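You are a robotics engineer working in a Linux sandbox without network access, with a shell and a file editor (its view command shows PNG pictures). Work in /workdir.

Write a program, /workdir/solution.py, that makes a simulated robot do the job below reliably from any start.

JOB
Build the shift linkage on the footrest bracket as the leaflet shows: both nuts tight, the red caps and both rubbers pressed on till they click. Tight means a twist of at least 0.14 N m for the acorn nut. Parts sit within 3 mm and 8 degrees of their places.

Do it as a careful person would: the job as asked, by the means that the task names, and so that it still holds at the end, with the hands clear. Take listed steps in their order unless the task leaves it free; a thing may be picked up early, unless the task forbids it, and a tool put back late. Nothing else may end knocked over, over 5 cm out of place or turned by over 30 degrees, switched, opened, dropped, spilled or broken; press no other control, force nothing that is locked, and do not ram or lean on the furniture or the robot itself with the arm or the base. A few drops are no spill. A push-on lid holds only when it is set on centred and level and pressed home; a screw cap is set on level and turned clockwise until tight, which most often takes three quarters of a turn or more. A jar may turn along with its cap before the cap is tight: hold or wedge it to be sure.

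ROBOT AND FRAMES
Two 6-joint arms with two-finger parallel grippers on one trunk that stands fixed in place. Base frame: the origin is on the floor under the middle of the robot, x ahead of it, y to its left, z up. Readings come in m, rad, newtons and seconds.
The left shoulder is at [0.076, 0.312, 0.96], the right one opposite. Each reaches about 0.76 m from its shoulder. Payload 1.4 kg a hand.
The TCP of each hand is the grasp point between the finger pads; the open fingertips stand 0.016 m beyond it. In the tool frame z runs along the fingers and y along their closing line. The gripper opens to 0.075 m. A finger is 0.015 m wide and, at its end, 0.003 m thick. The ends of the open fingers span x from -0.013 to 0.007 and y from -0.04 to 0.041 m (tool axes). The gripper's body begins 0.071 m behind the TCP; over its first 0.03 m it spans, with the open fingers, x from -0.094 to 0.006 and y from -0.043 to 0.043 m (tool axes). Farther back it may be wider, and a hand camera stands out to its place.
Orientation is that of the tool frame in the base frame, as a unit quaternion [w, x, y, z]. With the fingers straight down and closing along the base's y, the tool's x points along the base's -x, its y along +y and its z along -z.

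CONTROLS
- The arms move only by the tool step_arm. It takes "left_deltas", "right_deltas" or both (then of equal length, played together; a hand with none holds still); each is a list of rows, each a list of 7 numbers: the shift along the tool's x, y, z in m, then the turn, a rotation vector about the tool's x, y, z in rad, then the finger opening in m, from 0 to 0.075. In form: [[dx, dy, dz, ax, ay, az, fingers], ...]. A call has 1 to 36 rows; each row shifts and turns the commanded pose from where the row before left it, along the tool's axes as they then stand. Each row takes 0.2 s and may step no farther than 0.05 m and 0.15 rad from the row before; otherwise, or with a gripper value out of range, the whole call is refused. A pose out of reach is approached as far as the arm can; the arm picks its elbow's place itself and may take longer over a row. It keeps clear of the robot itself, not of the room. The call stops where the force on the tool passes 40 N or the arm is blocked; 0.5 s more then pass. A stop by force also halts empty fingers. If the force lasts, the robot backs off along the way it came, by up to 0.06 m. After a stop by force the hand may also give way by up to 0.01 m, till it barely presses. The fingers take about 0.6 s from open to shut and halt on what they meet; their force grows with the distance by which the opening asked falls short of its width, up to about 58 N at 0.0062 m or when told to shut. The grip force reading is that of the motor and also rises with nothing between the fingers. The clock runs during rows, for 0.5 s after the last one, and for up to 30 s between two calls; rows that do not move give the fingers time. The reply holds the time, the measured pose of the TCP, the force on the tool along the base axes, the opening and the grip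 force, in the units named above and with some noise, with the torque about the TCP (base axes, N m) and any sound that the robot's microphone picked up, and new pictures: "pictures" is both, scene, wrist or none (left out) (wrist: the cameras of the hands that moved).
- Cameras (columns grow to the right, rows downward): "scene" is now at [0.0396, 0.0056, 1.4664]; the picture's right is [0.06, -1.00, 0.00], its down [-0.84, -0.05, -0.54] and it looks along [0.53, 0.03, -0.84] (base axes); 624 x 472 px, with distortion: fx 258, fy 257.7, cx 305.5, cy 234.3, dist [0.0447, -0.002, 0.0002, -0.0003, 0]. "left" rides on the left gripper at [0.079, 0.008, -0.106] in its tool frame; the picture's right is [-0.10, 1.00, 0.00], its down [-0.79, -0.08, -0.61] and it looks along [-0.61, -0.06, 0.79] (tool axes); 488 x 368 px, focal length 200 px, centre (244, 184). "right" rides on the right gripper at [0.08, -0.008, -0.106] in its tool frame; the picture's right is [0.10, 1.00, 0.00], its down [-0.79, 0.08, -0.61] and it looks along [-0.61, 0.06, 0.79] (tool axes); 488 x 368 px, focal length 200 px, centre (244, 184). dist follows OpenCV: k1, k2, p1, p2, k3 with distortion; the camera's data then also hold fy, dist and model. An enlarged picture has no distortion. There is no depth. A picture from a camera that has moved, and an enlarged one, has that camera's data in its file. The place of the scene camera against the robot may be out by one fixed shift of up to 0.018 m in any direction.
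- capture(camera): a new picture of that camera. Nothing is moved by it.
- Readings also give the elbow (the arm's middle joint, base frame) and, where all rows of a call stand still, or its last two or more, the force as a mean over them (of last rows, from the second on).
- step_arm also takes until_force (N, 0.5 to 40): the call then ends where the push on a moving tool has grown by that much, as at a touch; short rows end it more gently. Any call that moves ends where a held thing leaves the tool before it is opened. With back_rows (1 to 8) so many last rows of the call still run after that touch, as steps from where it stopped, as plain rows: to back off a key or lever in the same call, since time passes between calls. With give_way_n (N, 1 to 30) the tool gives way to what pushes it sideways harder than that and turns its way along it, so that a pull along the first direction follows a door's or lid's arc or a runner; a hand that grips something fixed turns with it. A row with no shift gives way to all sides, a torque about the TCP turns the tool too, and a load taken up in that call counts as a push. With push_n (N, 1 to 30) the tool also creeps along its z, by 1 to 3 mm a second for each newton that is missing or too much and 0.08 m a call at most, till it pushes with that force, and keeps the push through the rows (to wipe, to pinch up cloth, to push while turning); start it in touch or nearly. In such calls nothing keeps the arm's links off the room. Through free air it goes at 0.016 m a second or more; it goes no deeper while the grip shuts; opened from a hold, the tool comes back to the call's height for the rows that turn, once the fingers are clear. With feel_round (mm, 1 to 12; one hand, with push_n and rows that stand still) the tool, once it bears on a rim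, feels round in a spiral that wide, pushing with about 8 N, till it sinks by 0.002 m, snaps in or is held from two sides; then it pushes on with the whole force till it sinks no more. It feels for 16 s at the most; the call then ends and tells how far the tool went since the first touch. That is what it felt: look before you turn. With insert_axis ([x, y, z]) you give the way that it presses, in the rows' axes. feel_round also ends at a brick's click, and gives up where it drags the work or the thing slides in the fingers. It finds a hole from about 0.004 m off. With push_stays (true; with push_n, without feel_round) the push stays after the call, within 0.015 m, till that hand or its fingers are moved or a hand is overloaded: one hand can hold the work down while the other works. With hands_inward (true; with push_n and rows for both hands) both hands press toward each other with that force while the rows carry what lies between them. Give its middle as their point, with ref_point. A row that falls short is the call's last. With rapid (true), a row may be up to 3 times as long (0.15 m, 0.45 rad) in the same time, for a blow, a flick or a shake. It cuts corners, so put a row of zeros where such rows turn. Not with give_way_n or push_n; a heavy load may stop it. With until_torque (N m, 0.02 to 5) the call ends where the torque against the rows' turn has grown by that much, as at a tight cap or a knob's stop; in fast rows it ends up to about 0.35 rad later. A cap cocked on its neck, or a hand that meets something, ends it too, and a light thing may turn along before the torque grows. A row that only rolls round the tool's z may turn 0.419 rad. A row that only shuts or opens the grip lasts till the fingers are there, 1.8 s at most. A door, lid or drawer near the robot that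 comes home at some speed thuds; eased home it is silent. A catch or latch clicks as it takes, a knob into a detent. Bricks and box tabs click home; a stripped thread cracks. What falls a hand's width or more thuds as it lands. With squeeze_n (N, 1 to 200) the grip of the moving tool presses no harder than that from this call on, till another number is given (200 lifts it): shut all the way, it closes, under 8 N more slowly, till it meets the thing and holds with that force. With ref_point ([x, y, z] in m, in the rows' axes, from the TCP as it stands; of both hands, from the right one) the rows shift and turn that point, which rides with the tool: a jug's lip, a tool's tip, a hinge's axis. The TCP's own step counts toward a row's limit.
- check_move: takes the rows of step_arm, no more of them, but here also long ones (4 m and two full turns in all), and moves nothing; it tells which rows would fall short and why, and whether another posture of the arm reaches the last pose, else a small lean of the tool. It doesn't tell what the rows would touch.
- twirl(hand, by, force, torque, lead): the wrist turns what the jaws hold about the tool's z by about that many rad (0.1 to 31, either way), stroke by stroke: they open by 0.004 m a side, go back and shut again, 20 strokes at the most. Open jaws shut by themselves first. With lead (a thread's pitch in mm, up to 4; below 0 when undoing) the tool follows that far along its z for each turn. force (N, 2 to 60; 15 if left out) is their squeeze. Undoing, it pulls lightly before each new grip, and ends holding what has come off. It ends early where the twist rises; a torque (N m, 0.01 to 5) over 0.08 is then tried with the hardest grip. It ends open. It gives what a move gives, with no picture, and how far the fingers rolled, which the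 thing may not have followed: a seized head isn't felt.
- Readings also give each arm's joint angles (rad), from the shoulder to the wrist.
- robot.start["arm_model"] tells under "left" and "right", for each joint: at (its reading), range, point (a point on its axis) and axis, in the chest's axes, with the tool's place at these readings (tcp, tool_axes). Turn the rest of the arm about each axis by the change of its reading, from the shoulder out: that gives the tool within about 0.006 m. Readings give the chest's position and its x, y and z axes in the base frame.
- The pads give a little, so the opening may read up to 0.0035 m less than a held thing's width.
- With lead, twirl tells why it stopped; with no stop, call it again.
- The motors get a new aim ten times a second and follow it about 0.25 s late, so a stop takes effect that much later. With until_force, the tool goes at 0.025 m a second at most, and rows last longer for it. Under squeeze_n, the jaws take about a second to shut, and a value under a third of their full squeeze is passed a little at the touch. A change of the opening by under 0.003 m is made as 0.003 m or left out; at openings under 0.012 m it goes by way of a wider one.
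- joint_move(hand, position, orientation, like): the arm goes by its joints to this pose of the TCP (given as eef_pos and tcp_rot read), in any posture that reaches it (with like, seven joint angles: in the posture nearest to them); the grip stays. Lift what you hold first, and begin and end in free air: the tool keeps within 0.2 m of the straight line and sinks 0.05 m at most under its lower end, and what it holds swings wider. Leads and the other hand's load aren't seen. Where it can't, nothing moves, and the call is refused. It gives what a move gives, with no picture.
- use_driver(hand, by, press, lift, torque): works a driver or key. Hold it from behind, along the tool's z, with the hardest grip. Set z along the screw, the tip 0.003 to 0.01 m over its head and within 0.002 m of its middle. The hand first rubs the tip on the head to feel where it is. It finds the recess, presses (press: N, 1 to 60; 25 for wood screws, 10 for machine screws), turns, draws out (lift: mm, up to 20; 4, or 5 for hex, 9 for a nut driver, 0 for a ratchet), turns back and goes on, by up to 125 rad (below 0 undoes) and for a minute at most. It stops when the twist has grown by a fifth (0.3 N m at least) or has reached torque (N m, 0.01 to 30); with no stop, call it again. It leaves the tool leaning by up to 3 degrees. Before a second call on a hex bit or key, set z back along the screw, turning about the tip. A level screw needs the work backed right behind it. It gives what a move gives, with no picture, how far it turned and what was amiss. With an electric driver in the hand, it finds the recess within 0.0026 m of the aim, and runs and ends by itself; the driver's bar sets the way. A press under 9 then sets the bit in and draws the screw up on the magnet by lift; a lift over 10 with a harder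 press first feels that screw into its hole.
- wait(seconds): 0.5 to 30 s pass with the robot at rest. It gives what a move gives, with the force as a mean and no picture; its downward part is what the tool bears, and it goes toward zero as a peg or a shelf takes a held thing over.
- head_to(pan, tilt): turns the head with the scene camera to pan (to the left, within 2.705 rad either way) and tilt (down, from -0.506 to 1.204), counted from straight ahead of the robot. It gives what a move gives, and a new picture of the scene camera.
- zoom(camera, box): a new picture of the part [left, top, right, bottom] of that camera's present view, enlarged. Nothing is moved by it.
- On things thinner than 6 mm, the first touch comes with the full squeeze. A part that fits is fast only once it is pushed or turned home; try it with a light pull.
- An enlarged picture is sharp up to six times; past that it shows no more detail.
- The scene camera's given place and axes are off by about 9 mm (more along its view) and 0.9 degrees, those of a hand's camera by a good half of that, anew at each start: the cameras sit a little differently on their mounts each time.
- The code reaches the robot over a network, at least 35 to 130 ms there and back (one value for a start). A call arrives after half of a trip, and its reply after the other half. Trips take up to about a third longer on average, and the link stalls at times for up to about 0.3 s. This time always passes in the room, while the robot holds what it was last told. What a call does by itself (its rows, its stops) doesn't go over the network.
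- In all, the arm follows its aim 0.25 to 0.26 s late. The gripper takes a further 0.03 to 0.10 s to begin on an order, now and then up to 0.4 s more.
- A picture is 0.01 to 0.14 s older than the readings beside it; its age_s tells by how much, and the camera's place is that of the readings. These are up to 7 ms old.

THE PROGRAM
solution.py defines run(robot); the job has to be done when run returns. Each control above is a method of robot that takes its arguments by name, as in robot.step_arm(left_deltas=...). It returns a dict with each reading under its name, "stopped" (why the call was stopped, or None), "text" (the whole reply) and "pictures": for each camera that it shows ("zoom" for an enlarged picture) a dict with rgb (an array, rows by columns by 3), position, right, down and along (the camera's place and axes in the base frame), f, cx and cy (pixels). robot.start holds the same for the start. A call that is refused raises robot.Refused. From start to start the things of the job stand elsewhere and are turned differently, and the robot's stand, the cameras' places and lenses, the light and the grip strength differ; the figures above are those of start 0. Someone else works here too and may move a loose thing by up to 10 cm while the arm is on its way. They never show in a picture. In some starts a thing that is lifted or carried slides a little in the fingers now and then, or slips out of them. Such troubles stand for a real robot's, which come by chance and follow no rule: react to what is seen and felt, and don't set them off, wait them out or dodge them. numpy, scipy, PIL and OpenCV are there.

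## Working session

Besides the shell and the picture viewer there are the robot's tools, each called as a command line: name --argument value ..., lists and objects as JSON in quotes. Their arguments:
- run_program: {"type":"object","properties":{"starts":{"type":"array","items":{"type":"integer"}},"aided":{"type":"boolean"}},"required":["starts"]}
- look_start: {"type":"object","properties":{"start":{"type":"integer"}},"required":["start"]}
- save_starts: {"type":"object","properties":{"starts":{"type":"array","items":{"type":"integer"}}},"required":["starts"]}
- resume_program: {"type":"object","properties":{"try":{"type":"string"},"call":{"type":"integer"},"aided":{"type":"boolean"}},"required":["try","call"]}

Start 0 reads:
time_s: 0.0
left_eef_pos: [0.2563, 0.4718, 0.9935]
left_tcp_rot: [0.003, -0.003, 1.0, 0.006]
left_ft_force: [-0.6, -0.2, 0.0]
left_torque: [-0.02, -0.03, 0.01]
left_width: 0.0751
left_grip_force: 0.0
left_joint angles: [-0.618, 0.079, 0.0, 1.689, 1.361, 1.576, -0.613]
left_elbow: [0.0929, 0.323, 1.223]
right_eef_pos: [0.2687, -0.4536, 1.0141]
right_tcp_rot: [0.002, 0.002, 1.0, -0.01]
right_ft_force: [0.4, 0.0, -0.1]
right_torque: [-0.01, 0.01, 0.02]
right_width: 0.0751
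right_grip_force: 0.0
right_joint angles: [-0.539, 0.086, 0.0, 1.6, 1.443, 1.585, -0.536]
right_elbow: [0.097, -0.322, 1.2231]
chest position: [0.0001, 0.0002, 0.9601]
chest axes: [[1.0, -0.0002, 0.0], [0.0002, 1.0, 0.0], [0.0, 0.0, 1.0]]
head pan, tilt: [0.065, 1.005]
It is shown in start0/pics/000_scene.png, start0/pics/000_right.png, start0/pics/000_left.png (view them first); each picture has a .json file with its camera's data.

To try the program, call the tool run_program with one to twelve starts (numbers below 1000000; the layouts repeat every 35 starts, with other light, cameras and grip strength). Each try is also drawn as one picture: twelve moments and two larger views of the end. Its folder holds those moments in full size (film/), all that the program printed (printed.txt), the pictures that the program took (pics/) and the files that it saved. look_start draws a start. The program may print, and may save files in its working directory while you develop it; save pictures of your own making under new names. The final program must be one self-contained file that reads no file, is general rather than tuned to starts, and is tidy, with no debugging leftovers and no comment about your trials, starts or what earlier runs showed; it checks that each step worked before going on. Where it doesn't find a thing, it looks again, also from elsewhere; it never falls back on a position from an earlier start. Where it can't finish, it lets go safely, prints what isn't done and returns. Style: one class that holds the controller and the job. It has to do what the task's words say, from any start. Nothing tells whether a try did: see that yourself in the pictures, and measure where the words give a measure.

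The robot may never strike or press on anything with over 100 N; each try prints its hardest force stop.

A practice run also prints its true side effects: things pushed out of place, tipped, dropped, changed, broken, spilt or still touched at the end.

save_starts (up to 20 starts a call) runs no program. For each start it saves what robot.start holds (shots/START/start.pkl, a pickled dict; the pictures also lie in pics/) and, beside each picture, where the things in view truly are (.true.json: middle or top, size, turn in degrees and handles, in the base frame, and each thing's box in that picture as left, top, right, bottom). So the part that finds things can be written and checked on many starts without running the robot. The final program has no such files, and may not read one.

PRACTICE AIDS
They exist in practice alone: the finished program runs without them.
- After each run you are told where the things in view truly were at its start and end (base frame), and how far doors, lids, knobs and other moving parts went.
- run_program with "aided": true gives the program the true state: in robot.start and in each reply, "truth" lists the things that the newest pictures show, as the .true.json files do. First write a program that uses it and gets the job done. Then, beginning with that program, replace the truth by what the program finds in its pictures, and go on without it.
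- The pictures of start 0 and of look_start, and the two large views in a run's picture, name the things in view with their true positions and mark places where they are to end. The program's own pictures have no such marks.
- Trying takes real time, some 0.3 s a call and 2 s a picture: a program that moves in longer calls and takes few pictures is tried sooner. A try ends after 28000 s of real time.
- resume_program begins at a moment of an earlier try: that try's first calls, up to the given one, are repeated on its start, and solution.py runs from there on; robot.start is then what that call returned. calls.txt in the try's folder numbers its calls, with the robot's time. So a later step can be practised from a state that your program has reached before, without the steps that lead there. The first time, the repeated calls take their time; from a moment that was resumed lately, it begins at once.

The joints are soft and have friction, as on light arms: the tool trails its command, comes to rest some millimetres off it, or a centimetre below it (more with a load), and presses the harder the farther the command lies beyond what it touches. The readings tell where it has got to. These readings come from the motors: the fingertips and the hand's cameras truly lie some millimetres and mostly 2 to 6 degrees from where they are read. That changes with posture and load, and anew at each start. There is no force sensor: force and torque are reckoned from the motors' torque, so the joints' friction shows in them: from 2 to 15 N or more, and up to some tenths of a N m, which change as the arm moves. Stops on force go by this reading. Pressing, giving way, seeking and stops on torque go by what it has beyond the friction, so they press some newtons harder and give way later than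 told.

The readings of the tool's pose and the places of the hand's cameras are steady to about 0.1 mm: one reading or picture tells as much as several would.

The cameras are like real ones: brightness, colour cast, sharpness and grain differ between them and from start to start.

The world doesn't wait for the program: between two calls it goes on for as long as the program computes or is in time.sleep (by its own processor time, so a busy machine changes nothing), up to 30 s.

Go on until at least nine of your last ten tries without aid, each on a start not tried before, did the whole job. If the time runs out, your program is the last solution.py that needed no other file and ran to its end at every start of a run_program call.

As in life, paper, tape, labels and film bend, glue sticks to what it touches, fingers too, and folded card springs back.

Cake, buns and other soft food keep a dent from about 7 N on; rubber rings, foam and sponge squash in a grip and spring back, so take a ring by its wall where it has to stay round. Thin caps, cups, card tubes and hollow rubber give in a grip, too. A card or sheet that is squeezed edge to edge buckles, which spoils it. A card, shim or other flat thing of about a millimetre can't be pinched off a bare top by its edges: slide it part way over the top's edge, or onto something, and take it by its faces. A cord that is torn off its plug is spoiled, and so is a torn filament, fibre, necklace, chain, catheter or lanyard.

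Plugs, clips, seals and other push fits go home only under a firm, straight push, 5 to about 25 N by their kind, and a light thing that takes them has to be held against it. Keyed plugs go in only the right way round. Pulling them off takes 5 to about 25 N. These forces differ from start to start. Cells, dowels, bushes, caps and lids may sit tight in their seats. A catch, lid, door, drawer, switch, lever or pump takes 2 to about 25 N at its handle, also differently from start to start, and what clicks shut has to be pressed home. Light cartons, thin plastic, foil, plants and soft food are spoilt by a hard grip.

```bash
cd /workdir; ls -laR . | head -50; cat start0/pics/*.json; nproc; free -g; python3 -c "import cv2, scipy, numpy; print(cv2.__version__, scipy.__version__, numpy.__version__)"
```

```text
.:
total 16
drwxr-xr-x  4 agent agent 4096 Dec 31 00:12 .
drwxr-xr-x 22 root  root  4096 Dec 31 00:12 ..
drwxr-xr-x  2 agent agent 4096 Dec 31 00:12 pics
drwxr-xr-x  3 agent agent 4096 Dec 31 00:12 start0

./pics:
total 8
drwxr-xr-x 2 agent agent 4096 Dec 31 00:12 .
drwxr-xr-x 4 agent agent 4096 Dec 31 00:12 ..

./start0:
total 12
drwxr-xr-x 3 agent agent 4096 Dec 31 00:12 .
drwxr-xr-x 4 agent agent 4096 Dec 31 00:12 ..
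drwxr-xr-x 2 agent agent 4096 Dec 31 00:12 pics

./start0/pics:
total 940
drwxr-xr-x 2 agent agent   4096 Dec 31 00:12 .
drwxr-xr-x 3 agent agent   4096 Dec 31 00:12 ..
-rw-r--r-- 1 agent agent    195 Jan  1  1970 000_left.json
-rw-r--r-- 1 agent agent 246103 Jan  1  1970 000_left.png
-rw-r--r-- 1 agent agent    200 Jan  1  1970 000_right.json
-rw-r--r-- 1 agent agent 302424 Jan  1  1970 000_right.png
-rw-r--r-- 1 agent agent    275 Jan  1  1970 000_scene.json
-rw-r--r-- 1 agent agent 389041 Jan  1  1970 000_scene.png
{"position": [0.176, 0.4789, 1.1004], "right": [0.0925, 0.9956, 0.0117], "down": [0.7835, -0.08, 0.6162], "along": [0.6144, -0.048, -0.7875], "f": 200.3, "cx": 244.0, "cy": 184.0, "age_s": 0.034}{"position": [0.1903, -0.4596, 1.1214], "right": [-0.0946, 0.9953, -0.0192], "down": [0.7858, 0.0865, 0.6124], "along": [0.6112, 0.0428, -0.7903], "f": 200.3, "cx": 244.0, "cy": 184.0, "age_s": 0.038}{"position": [0.0396, 0.0056, 1.4664], "right": [0.0644, -0.9979, 0.0], "down": [-0.8429, -0.0544, -0.5353], "along": [0.5342, 0.0345, -0.8446], "f": 258.0, "cx": 305.5, "cy": 234.3, "fy": 257.7, "dist": [0.0447, -0.002, 0.0002, -0.0003, 0], "model": "radial", "age_s": 0.04}2
               total        used        free      shared  buff/cache   available
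Mem:               3           0           3           0           0           3
Swap:              0           0           0
4.12.0 1.16.1 2.3.5
```

View /workdir/start0/pics/000_scene.png

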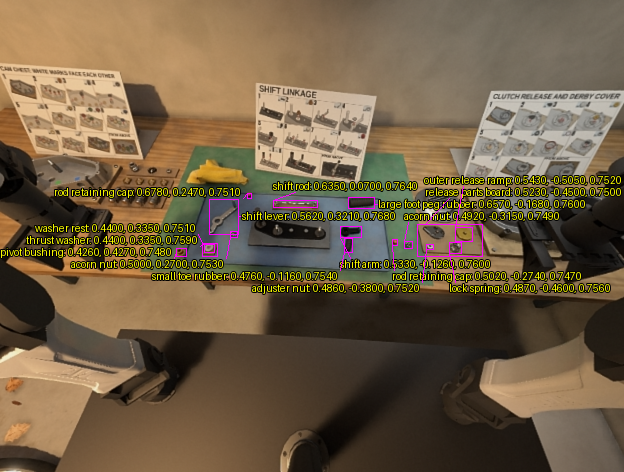

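View /workdir/start0/pics/000_right.png

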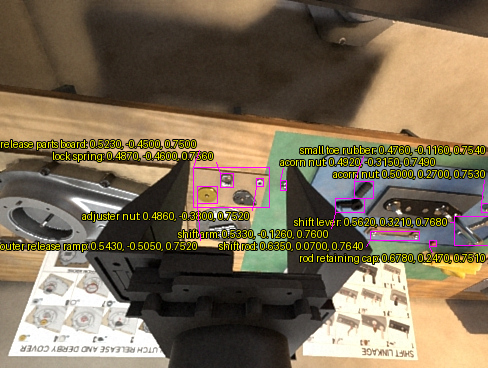

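View /workdir/start0/pics/000_left.png

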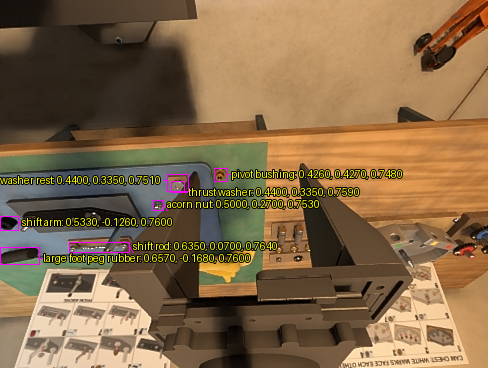

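save_starts --starts '[0,1,2,3,4,5,6,7,8,9,10,11,12,13,14,15,16,17,18,19]'

```text
shots/0: start.pkl, pics/000_scene.true.json, pics/000_right.true.json, pics/000_left.true.json
shots/1: start.pkl, pics/000_scene.true.json, pics/000_right.true.json, pics/000_left.true.json
shots/2: start.pkl, pics/000_scene.true.json, pics/000_right.true.json, pics/000_left.true.json
shots/3: start.pkl, pics/000_scene.true.json, pics/000_right.true.json, pics/000_left.true.json
shots/4: start.pkl, pics/000_scene.true.json, pics/000_right.true.json, pics/000_left.true.json
shots/5: start.pkl, pics/000_scene.true.json, pics/000_right.true.json, pics/000_left.true.json
shots/6: start.pkl, pics/000_scene.true.json, pics/000_right.true.json, pics/000_left.true.json
shots/7: start.pkl, pics/000_scene.true.json, pics/000_right.true.json, pics/000_left.true.json
shots/8: start.pkl, pics/000_scene.true.json, pics/000_right.true.json, pics/000_left.true.json
shots/9: start.pkl, pics/000_scene.true.json, pics/000_right.true.json, pics/000_left.true.json
shots/10: start.pkl, pics/000_scene.true.json, pics/000_right.true.json, pics/000_left.true.json
shots/11: start.pkl, pics/000_scene.true.json, pics/000_right.true.json, pics/000_left.true.json
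shots/12: start.pkl, pics/000_scene.true.json, pics/000_right.true.json, pics/000_left.true.json
shots/13: start.pkl, pics/000_scene.true.json, pics/000_right.true.json, pics/000_left.true.json
shots/14: start.pkl, pics/000_scene.true.json, pics/000_right.true.json, pics/000_left.true.json
shots/15: start.pkl, pics/000_scene.true.json, pics/000_right.true.json, pics/000_left.true.json
shots/16: start.pkl, pics/000_scene.true.json, pics/000_right.true.json, pics/000_left.true.json
shots/17: start.pkl, pics/000_scene.true.json, pics/000_right.true.json, pics/000_left.true.json
shots/18: start.pkl, pics/000_scene.true.json, pics/000_right.true.json, pics/000_left.true.json
shots/19: start.pkl, pics/000_scene.true.json, pics/000_right.true.json, pics/000_left.true.json
```

```bash
cd /workdir; cat > solution.py <<'E'
import numpy as np
from PIL import Image
def run(robot):
    s=robot.start
    print({k:v for k,v in s.items() if k!='pictures'})
    print([m for m in dir(robot) if not m.startswith('_')])
    for i,b in enumerate([[245,75,385,190],[250,80,320,135],[310,80,380,135],[250,125,320,185],[310,125,380,185],[170,160,420,290],[240,195,344,273],[170,185,274,263],[325,185,429,263]]):
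        r=robot.zoom(camera='scene',box=b)
        p=r['pictures']['zoom']
        print({k:v for k,v in p.items() if k!='rgb'},p['rgb'].shape, r['text'])
E
```

```text
(no output)
```

run_program --starts '[0]' --aided true

```text
start 0: the program ran to its end; ended at 1 s after 9 calls; force stops 0; side effects: none; picture: runs/002_start0/film.png
truly, at the start (base frame, m): pivot bushing middle [0.426, 0.427, 0.748], turned 52.0 degrees; shift lever middle [0.562, 0.321, 0.768], turned -105.0 degrees; thrust washer middle [0.44, 0.335, 0.759], turned -90.0 degrees; shift arm middle [0.533, -0.126, 0.76], turned 9.0 degrees; shift rod middle [0.635, 0.07, 0.764], turned -90.0 degrees; acorn nut middle [0.5, 0.27, 0.753], turned -90.0 degrees; acorn nut middle [0.492, -0.315, 0.749], turned 164.0 degrees; rod retaining cap middle [0.678, 0.247, 0.751], turned 144.0 degrees; rod retaining cap middle [0.502, -0.274, 0.747], turned 4.0 degrees; small toe rubber middle [0.476, -0.116, 0.754], turned -101.0 degrees; large foot peg rubber middle [0.657, -0.168, 0.76], turned -170.0 degrees; lock spring middle [0.487, -0.46, 0.756], turned -90.0 degrees; washer rest middle [0.44, 0.335, 0.751], turned -90.0 degrees; adjuster nut middle [0.486, -0.38, 0.752], turned -90.0 degrees; release parts board middle [0.523, -0.45, 0.75], turned -90.0 degrees; outer release ramp middle [0.543, -0.505, 0.752], turned -90.0 degrees
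truly, at the end (base frame, m): pivot bushing middle [0.426, 0.427, 0.748], turned 52.0 degrees; shift lever middle [0.562, 0.321, 0.768], turned -105.0 degrees; thrust washer middle [0.44, 0.335, 0.759], turned -90.0 degrees; shift arm middle [0.533, -0.126, 0.76], turned 9.0 degrees; shift rod middle [0.635, 0.07, 0.764], turned -90.0 degrees; acorn nut middle [0.5, 0.27, 0.753], turned -90.0 degrees; acorn nut middle [0.492, -0.315, 0.749], turned 164.0 degrees; rod retaining cap middle [0.678, 0.247, 0.751], turned 144.0 degrees; rod retaining cap middle [0.502, -0.274, 0.747], turned 4.0 degrees; small toe rubber middle [0.476, -0.116, 0.754], turned -101.0 degrees; large foot peg rubber middle [0.657, -0.168, 0.76], turned -170.0 degrees; lock spring middle [0.487, -0.46, 0.756], turned -90.0 degrees; washer rest middle [0.44, 0.335, 0.751], turned -90.0 degrees; adjuster nut middle [0.486, -0.38, 0.752], turned -90.0 degrees; release parts board middle [0.523, -0.45, 0.75], turned -90.0 degrees; outer release ramp middle [0.543, -0.505, 0.752], turned -90.0 degrees
342,  0.0346, -0.8446]), 'f': 1077.2, 'cx': 272.6, 'cy': 655.4, 'age_s': 0.044} (471, 624, 3) 4.18 times; it has an f, cx and cy of its own
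{'position': array([0.0396, 0.0056, 1.4664]), 'right': array([ 0.0646, -0.9979,  0.    ]), 'down': array([-0.8429, -0.0546, -0.5353]), 'along': array([ 0.5342,  0.0346, -0.8446]), 'f': 2267.4, 'cx': 490.5, 'cy': 1337.2, 'age_s': 0.044} (471, 624, 3) 8.79 times; it has an f, cx and cy of its own
{'position': array([0.0396, 0.0056, 1.4664]), 'right': array([ 0.0646, -0.9979,  0.    ]), 'down': array([-0.8429, -0.0546, -0.5353]), 'along': array([ 0.5342,  0.0346, -0.8446]), 'f': 2264.1, 'cx': -31.4, 'cy': 1335.3, 'age_s': 0.044} (471, 624, 3) 8.78 times; it has an f, cx and cy of its own
{'position': array([0.0396, 0.0056, 1.4664]), 'right': array([ 0.0646, -0.9979,  0.    ]), 'down': array([-0.8429, -0.0545, -0.5353]), 'along': array([ 0.5342,  0.0346, -0.8446]), 'f': 2046.6, 'cx': 473.7, 'cy': 861.1, 'age_s': 0.045} (471, 624, 3) 7.93 times; it has an f, cx and cy of its own
{'position': array([0.0396, 0.0056, 1.4664]), 'right': array([ 0.0646, -0.9979,  0.    ]), 'down': array([-0.8429, -0.0545, -0.5353]), 'along': array([ 0.5342,  0.0346, -0.8446]), 'f': 2041.3, 'cx': 0.9, 'cy': 859.4, 'age_s': 0.035} (471, 624, 3) 7.91 times; it has an f, cx and cy of its own
{'position': array([0.0396, 0.0056, 1.4664]), 'right': array([ 0.0646, -0.9979,  0.    ]), 'down': array([-0.8429, -0.0545, -0.5353]), 'along': array([ 0.5342,  0.0346, -0.8446]), 'f': 650.8, 'cx': 337.4, 'cy': 258.7, 'age_s': 0.035} (471, 624, 3) 2.52 times; it has an f, cx and cy of its own
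{'position': array([0.0396, 0.0056, 1.4664]), 'right': array([ 0.0646, -0.9979,  0.    ]), 'down': array([-0.8429, -0.0545, -0.5353]), 'along': array([ 0.5342,  0.0346, -0.8446]), 'f': 1552.3, 'cx': 392.5, 'cy': 237.4, 'age_s': 0.036} (471, 624, 3) 6.02 times; it has an f, cx and cy of its own
{'position': array([0.0396, 0.0056, 1.4664]), 'right': array([ 0.0646, -0.9979,  0.    ]), 'down': array([-0.8429, -0.0545, -0.5353]), 'along': array([ 0.5342,  0.0346, -0.8446]), 'f': 1560.2, 'cx': 811.4, 'cy': 297.7, 'age_s': 0.036} (471, 624, 3) 6.05 times; it has an f, cx and cy of its own
{'position': array([0.0396, 0.0056, 1.4664]), 'right': array([ 0.0646, -0.9979,  0.    ]), 'down': array([-0.8429, -0.0545, -0.5353]), 'along': array([ 0.5342,  0.0346, -0.8446]), 'f': 1560.2, 'cx': -116.8, 'cy': 297.7, 'age_s': 0.026} (471, 624, 3) 6.05 times; it has an f, cx and cy of its own
```

```bash
cd /workdir; ls -R runs/002_start0; head -c 6000 runs/002_start0/printed.txt; cat shots/0/pics/000_scene.true.json; cat runs/002_start0/calls.txt
```

```text
runs/002_start0:
calls.txt
film
film.png
pics
printed.txt
solution.py

runs/002_start0/film:
00_0s.png
01_0s.png
02_0s.png
03_0s.png
04_0s.png
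05_0s.png
06_1s.png
07_1s.png
08_1s.png
09_1s.png
10_1s.png
11_1s.png

runs/002_start0/pics:
000_left.json
000_left.png
000_right.json
000_right.png
000_scene.json
000_scene.png
001_zoom.json
001_zoom.png
002_zoom.json
002_zoom.png
003_zoom.json
003_zoom.png
004_zoom.json
004_zoom.png
005_zoom.json
005_zoom.png
006_zoom.json
006_zoom.png
007_zoom.json
007_zoom.png
008_zoom.json
008_zoom.png
009_zoom.json
009_zoom.png
{'stopped': None, 'text': 'time_s: 0.0\nleft_eef_pos: [0.2563, 0.4718, 0.9935]\nleft_tcp_rot: [0.003, -0.003, 1.0, 0.006]\nleft_ft_force: [-0.6, -0.2, 0.0]\nleft_torque: [-0.02, -0.03, 0.01]\nleft_width: 0.0751\nleft_grip_force: 0.0\nleft_joint angles: [-0.618, 0.079, 0.0, 1.689, 1.361, 1.576, -0.613]\nleft_elbow: [0.0929, 0.323, 1.223]\nright_eef_pos: [0.2687, -0.4536, 1.0141]\nright_tcp_rot: [0.002, 0.002, 1.0, -0.01]\nright_ft_force: [0.4, 0.0, -0.1]\nright_torque: [-0.01, 0.01, 0.02]\nright_width: 0.0751\nright_grip_force: 0.0\nright_joint angles: [-0.539, 0.086, 0.0, 1.6, 1.443, 1.585, -0.536]\nright_elbow: [0.097, -0.322, 1.2231]\nchest position: [0.0001, 0.0002, 0.9601]\nchest axes: [[1.0, -0.0002, 0.0], [0.0002, 1.0, 0.0], [0.0, 0.0, 1.0]]\nhead pan, tilt: [0.065, 1.005]', 'time_s': 0.0, 'left_eef_pos': [0.2563, 0.4718, 0.9935], 'left_tcp_rot': [0.003, -0.003, 1.0, 0.006], 'left_ft_force': [-0.6, -0.2, 0.0], 'left_torque': [-0.02, -0.03, 0.01], 'left_width': 0.0751, 'left_grip_force': 0.0, 'left_joint angles': [-0.618, 0.079, 0.0, 1.689, 1.361, 1.576, -0.613], 'left_elbow': [0.0929, 0.323, 1.223], 'right_eef_pos': [0.2687, -0.4536, 1.0141], 'right_tcp_rot': [0.002, 0.002, 1.0, -0.01], 'right_ft_force': [0.4, 0.0, -0.1], 'right_torque': [-0.01, 0.01, 0.02], 'right_width': 0.0751, 'right_grip_force': 0.0, 'right_joint angles': [-0.539, 0.086, 0.0, 1.6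, 1.443, 1.585, -0.536], 'right_elbow': [0.097, -0.322, 1.2231], 'chest position': [0.0001, 0.0002, 0.9601], 'chest axes': [[1.0, -0.0002, 0.0], [0.0002, 1.0, 0.0], [0.0, 0.0, 1.0]], 'head pan, tilt': [0.065, 1.005], 'truth': [{'name': 'pivot bushing', 'centre': [0.426, 0.427, 0.748], 'size': [0.028, 0.027, 0.016], 'yaw': 52.0, 'tilt': 0, 'foot_top_z': [0.74, 0.756]}, {'name': 'shift lever', 'centre': [0.562, 0.321, 0.768], 'size': [0.056, 0.136, 0.048], 'yaw': -105.0, 'tilt': 0, 'foot_top_z': [0.744, 0.792]}, {'name': 'thrust washer', 'centre': [0.44, 0.335, 0.759], 'size': [0.028, 0.027, 0.003], 'yaw': -90.0, 'tilt': 0, 'foot_top_z': [0.758, 0.761]}, {'name': 'shift arm', 'centre': [0.533, -0.126, 0.76], 'size': [0.032, 0.069, 0.033], 'yaw': 9.0, 'tilt': 0, 'foot_top_z': [0.744, 0.777]}, {'name': 'shift rod', 'centre': [0.635, 0.07, 0.764], 'size': [0.158, 0.017, 0.008], 'yaw': -90.0, 'tilt': 0, 'foot_top_z': [0.76, 0.768]}, {'name': 'acorn nut', 'centre': [0.5, 0.27, 0.753], 'size': [0.019, 0.022, 0.019], 'yaw': -90.0, 'tilt': 0, 'foot_top_z': [0.744, 0.763]}, {'name': 'acorn nut', 'centre': [0.492, -0.315, 0.749], 'size': [0.019, 0.022, 0.019], 'yaw': 164.0, 'tilt': 0, 'foot_top_z': [0.74, 0.759]}, {'name': 'rod retaining cap', 'centre': [0.678, 0.247, 0.751], 'size': [0.015, 0.015, 0.014], 'yaw': 144.0, 'tilt': 0, 'foot_top_z': [0.744, 0.758]}, {'name': 'rod retaining cap', 'centre': [0.502, -0.274, 0.747], 'size': [0.015, 0.015, 0.014], 'yaw': 4.0, 'tilt': 0, 'foot_top_z': [0.74, 0.755]}, {'name': 'small toe rubber', 'centre': [0.476, -0.116, 0.754], 'size': [0.022, 0.021, 0.043], 'yaw': -101.0, 'tilt': 90, 'foot_top_z': [0.744, 0.765]}, {'name': 'large foot peg rubber', 'centre': [0.657, -0.168, 0.76], 'size': [0.034, 0.032, 0.087], 'yaw': -170.0, 'tilt': 90, 'foot_top_z':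 [0.744, 0.776]}, {'name': 'lock spring', 'centre': [0.487, -0.46, 0.756], 'size': [0.032, 0.03, 0.017], 'yaw': -90.0, 'tilt': 0, 'foot_top_z': [0.748, 0.765]}, {'name': 'washer rest', 'centre': [0.44, 0.335, 0.751], 'size': [0.04, 0.04, 0.014], 'yaw': -90.0, 'tilt': 0, 'foot_top_z': [0.744, 0.758]}, {'name': 'adjuster nut', 'centre': [0.486, -0.38, 0.752], 'size': [0.017, 0.02, 0.009], 'yaw': -90.0, 'tilt': 0, 'foot_top_z': [0.748, 0.757]}, {'name': 'release parts board', 'centre': [0.523, -0.45, 0.75], 'size': [0.18, 0.11, 0.02], 'yaw': -90.0, 'tilt': 0, 'foot_top_z': [0.74, 0.76]}, {'name': 'outer release ramp', 'centre': [0.543, -0.505, 0.752], 'size': [0.05, 0.05, 0.008], 'yaw': -90.0, 'tilt': 0, 'foot_top_z': [0.748, 0.756]}], 'arm_model': {'left': {'at': [-0.61785, 0.07802, 0.0, 1.68965, 1.36171, 1.57638, -0.61313], 'range': [[-2.58309, 3.01942], [-1.53589, 2.05949], [0.0, 0.0], [0.03491, 3.05433], [-1.53589, 1.53589], [0.03491, 3.10669], [-2.05949, 2.05949]], 'point': [[0.06, 0.3, -0.0409], [0.0763, 0.3116, 0.0], [0.0763, 0.3116, 0.0], [0.0931, 0.3235, 0.2632], [0.2985, 0.4695, 0.2741], [0.3314, 0.4929, 0.2006], [0.2995, 0.4704, 0.1648]], 'axis': [[0.0, 0.0, -1.0], [-0.5793, 0.8151, 0.0], [0.0, 0.0, 0.0], [-0.5793, 0.8151, 0.0], [-0.5793, 0.8151, 0.0], [0.8151, 0.5792, 0.0122], [-0.0067, -0.0116, 0.9999]], 'slides': [False, False, False, False, False, False, False], 'tcp': [0.2563, 0.4717, 0.0335], 'tool_axes': [[-1.0, -0.0047, -0.0067], [-0.0048, 0.9999, 0.0116], [0.0067, 0.0116, -0.9999]]}, 'right': {'at': [-0.53878, 0.08604, 0.0, 1.59977, 1.44391, 1.58528, -0.53529], 'range': [[-2.58309, 3.01942], [-1.53589, 2.05949], [0.0, 0.0], [0.03491, 3.05433], [-1.53589, 1.53589], [0.03491, 3.10669], [-2.05949, 2.05949]], 'point': [[0.06, -0.3, -0.0409], [0.0772, -0.3102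, 0.0], [0.0772, -0.3102, 0.0], [0.0967, -0.3219, 0.263], [0.3115, -0.4503, 0.2945], [0.3461, -0.471, 0.221], [0.3123, -0.4514, 0.1852]], 'axis': [[0.0, 0.0, 1.0], [0.5131, 0.8583, 0.0], [0.0, 0.0, 0.0], [0.5131, 0.8583, 0.0], [0.5131, 0.8583, 0.0], [-0.8583, 0.513, -0.0118], [0.0027, -0.0185, -0.9998]], 'slides': [False, False, False, False, False, False, False], 'tcp': [0.2687, -0.4537, 0.0541], 'tool_axes': [[-1.0, 0.0036, -0.0027], [0.0036, 0.9998, -0.0185], [0.0027, -0.0185, -0.9998]]}}}
['Refused', 'start']
{'position': array([0.0396, 0.0056, 1.4664]), 'right': array([ 0.0646, -0.9979,  0.    ]), 'down': array([-0.8429, -0.0545, -0.5353]), 'along': array([ 0.5342,  0.0346, -0.8446]), 'f': 1077.2, 'cx': 272.6, 'cy': 655.4, 'age_s': 0.044} (471, 624, 3) 4.18 times; it has an f, cx and cy of its own
{'position': array([0.0396, 0.0056, 1.4664]), 'right': array([ 0.0646, -0.9979,  0.    ]), 'down': array([-0.8429, -0.0546, -0.5353]), 'along': array([ 0.5342,  0.0346, -0.8446]), 'f': 2267.4, 'cx{"time_s": 0.0, "things": [{"name": "pivot bushing", "centre": [0.426, 0.427, 0.748], "size": [0.028, 0.027, 0.016], "yaw": 52.0, "tilt": 0, "foot_top_z": [0.74, 0.756], "box": [176, 248, 186, 256]}, {"name": "shift lever", "centre": [0.562, 0.321, 0.768], "size": [0.056, 0.136, 0.048], "yaw": -105.0, "tilt": 0, "foot_top_z": [0.744, 0.792], "box": [209, 199, 238, 234]}, {"name": "thrust washer", "centre": [0.44, 0.335, 0.759], "size": [0.028, 0.027, 0.003], "yaw": -90.0, "tilt": 0, "foot_top_z": [0.758, 0.761], "box": [204, 244, 214, 252]}, {"name": "shift arm", "centre": [0.533, -0.126, 0.76], "size": [0.032, 0.069, 0.033], "yaw": 9.0, "tilt": 0, "foot_top_z": [0.744, 0.777], "box": [340, 226, 361, 237]}, {"name": "shift rod", "centre": [0.635, 0.07, 0.764], "size": [0.158, 0.017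, 0.008], "yaw": -90.0, "tilt": 0, "foot_top_z": [0.76, 0.768], "box": [273, 200, 317, 207]}, {"name": "acorn nut", "centre": [0.5, 0.27, 0.753], "size": [0.019, 0.022, 0.019], "yaw": -90.0, "tilt": 0, "foot_top_z": [0.744, 0.763], "box": [230, 231, 237, 237]}, {"name": "acorn nut", "centre": [0.492, -0.315, 0.749], "size": [0.019, 0.022, 0.019], "yaw": 164.0, "tilt": 0, "foot_top_z": [0.74, 0.759], "box": [404, 241, 412, 248]}, {"name": "rod retaining cap", "centre": [0.678, 0.247, 0.751], "size": [0.015, 0.015, 0.014], "yaw": 144.0, "tilt": 0, "foot_top_z": [0.744, 0.758], "box": [247, 193, 251, 198]}, {"name": "rod retaining cap", "centre": [0.502, -0.274, 0.747], "size": [0.015, 0.015, 0.014], "yaw": 4.0, "tilt": 0, "foot_top_z": [0.74, 0.755], "box": [392, 239, 397, 245]}, {"name": "small toe rubber", "centre": [0.476, -0.116, 0.754], "size": [0.022, 0.021, 0.043], "yaw": -101.0, "tilt": 90, "foot_top_z": [0.744, 0.765], "box": [344, 238, 352, 252]}, {"name": "large foot peg rubber", "centre": [0.657, -0.168, 0.76], "size": [0.034, 0.032, 0.087], "yaw": -170.0, "tilt": 90, "foot_top_z": [0.744, 0.776], "box": [348, 197, 374, 208]}, {"name": "lock spring", "centre": [0.487, -0.46, 0.756], "size": [0.032, 0.03, 0.017], "yaw": -90.0, "tilt": 0, "foot_top_z": [0.748, 0.765], "box": [449, 242, 461, 253]}, {"name": "washer rest", "centre": [0.44, 0.335, 0.751], "size": [0.04, 0.04, 0.014], "yaw": -90.0, "tilt": 0, "foot_top_z": [0.744, 0.758], "box": [202, 243, 217, 256]}, {"name": "adjuster nut", "centre": [0.486, -0.38, 0.752], "size": [0.017, 0.02, 0.009], "yaw": -90.0, "tilt": 0, "foot_top_z": [0.748, 0.757], "box": [426, 244, 433, 249]}, {"name": "release parts board", "centre": [0.523, -0.45, 0.75], "size": [0.18, 0.11, 0.02], "yaw": -90.0, "tilt": 0, "foot_top_z":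 [0.74, 0.76], "box": [417, 224, 482, 256]}, {"name": "outer release ramp", "centre": [0.543, -0.505, 0.752], "size": [0.05, 0.05, 0.008], "yaw": -90.0, "tilt": 0, "foot_top_z": [0.748, 0.756], "box": [455, 227, 472, 241]}]}1 0.1 s zoom
2 0.2 s zoom
3 0.3 s zoom
4 0.4 s zoom
5 0.5 s zoom
6 0.6 s zoom
7 0.7 s zoom
8 0.8 s zoom
9 0.8 s zoom
```

View /workdir/runs/002_start0/pics/001_zoom.png

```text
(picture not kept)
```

```bash
cd /workdir; mkdir -p tmp; cat > mont.py <<'E'
import sys
from PIL import Image
# usage: mont.py out cols scale files...
out=sys.argv[1]; cols=int(sys.argv[2]); sc=float(sys.argv[3]); fs=sys.argv[4:]
ims=[Image.open(f).convert('RGB') for f in fs]
ims=[i.resize((int(i.width*sc),int(i.height*sc)),Image.LANCZOS) for i in ims]
w=max(i.width for i in ims);h=max(i.height for i in ims)
rows=(len(ims)+cols-1)//cols
M=Image.new('RGB',(w*cols,h*rows))
for k,i in enumerate(ims): M.paste(i,((k%cols)*w,(k//cols)*h))
M.save(out)
E
python3 mont.py tmp/a.png 2 1.2 runs/002_start0/pics/00[2-5]_zoom.png; python3 mont.py tmp/b.png 2 1.2 runs/002_start0/pics/00[6-9]_zoom.png
```

```text
(no output)
```

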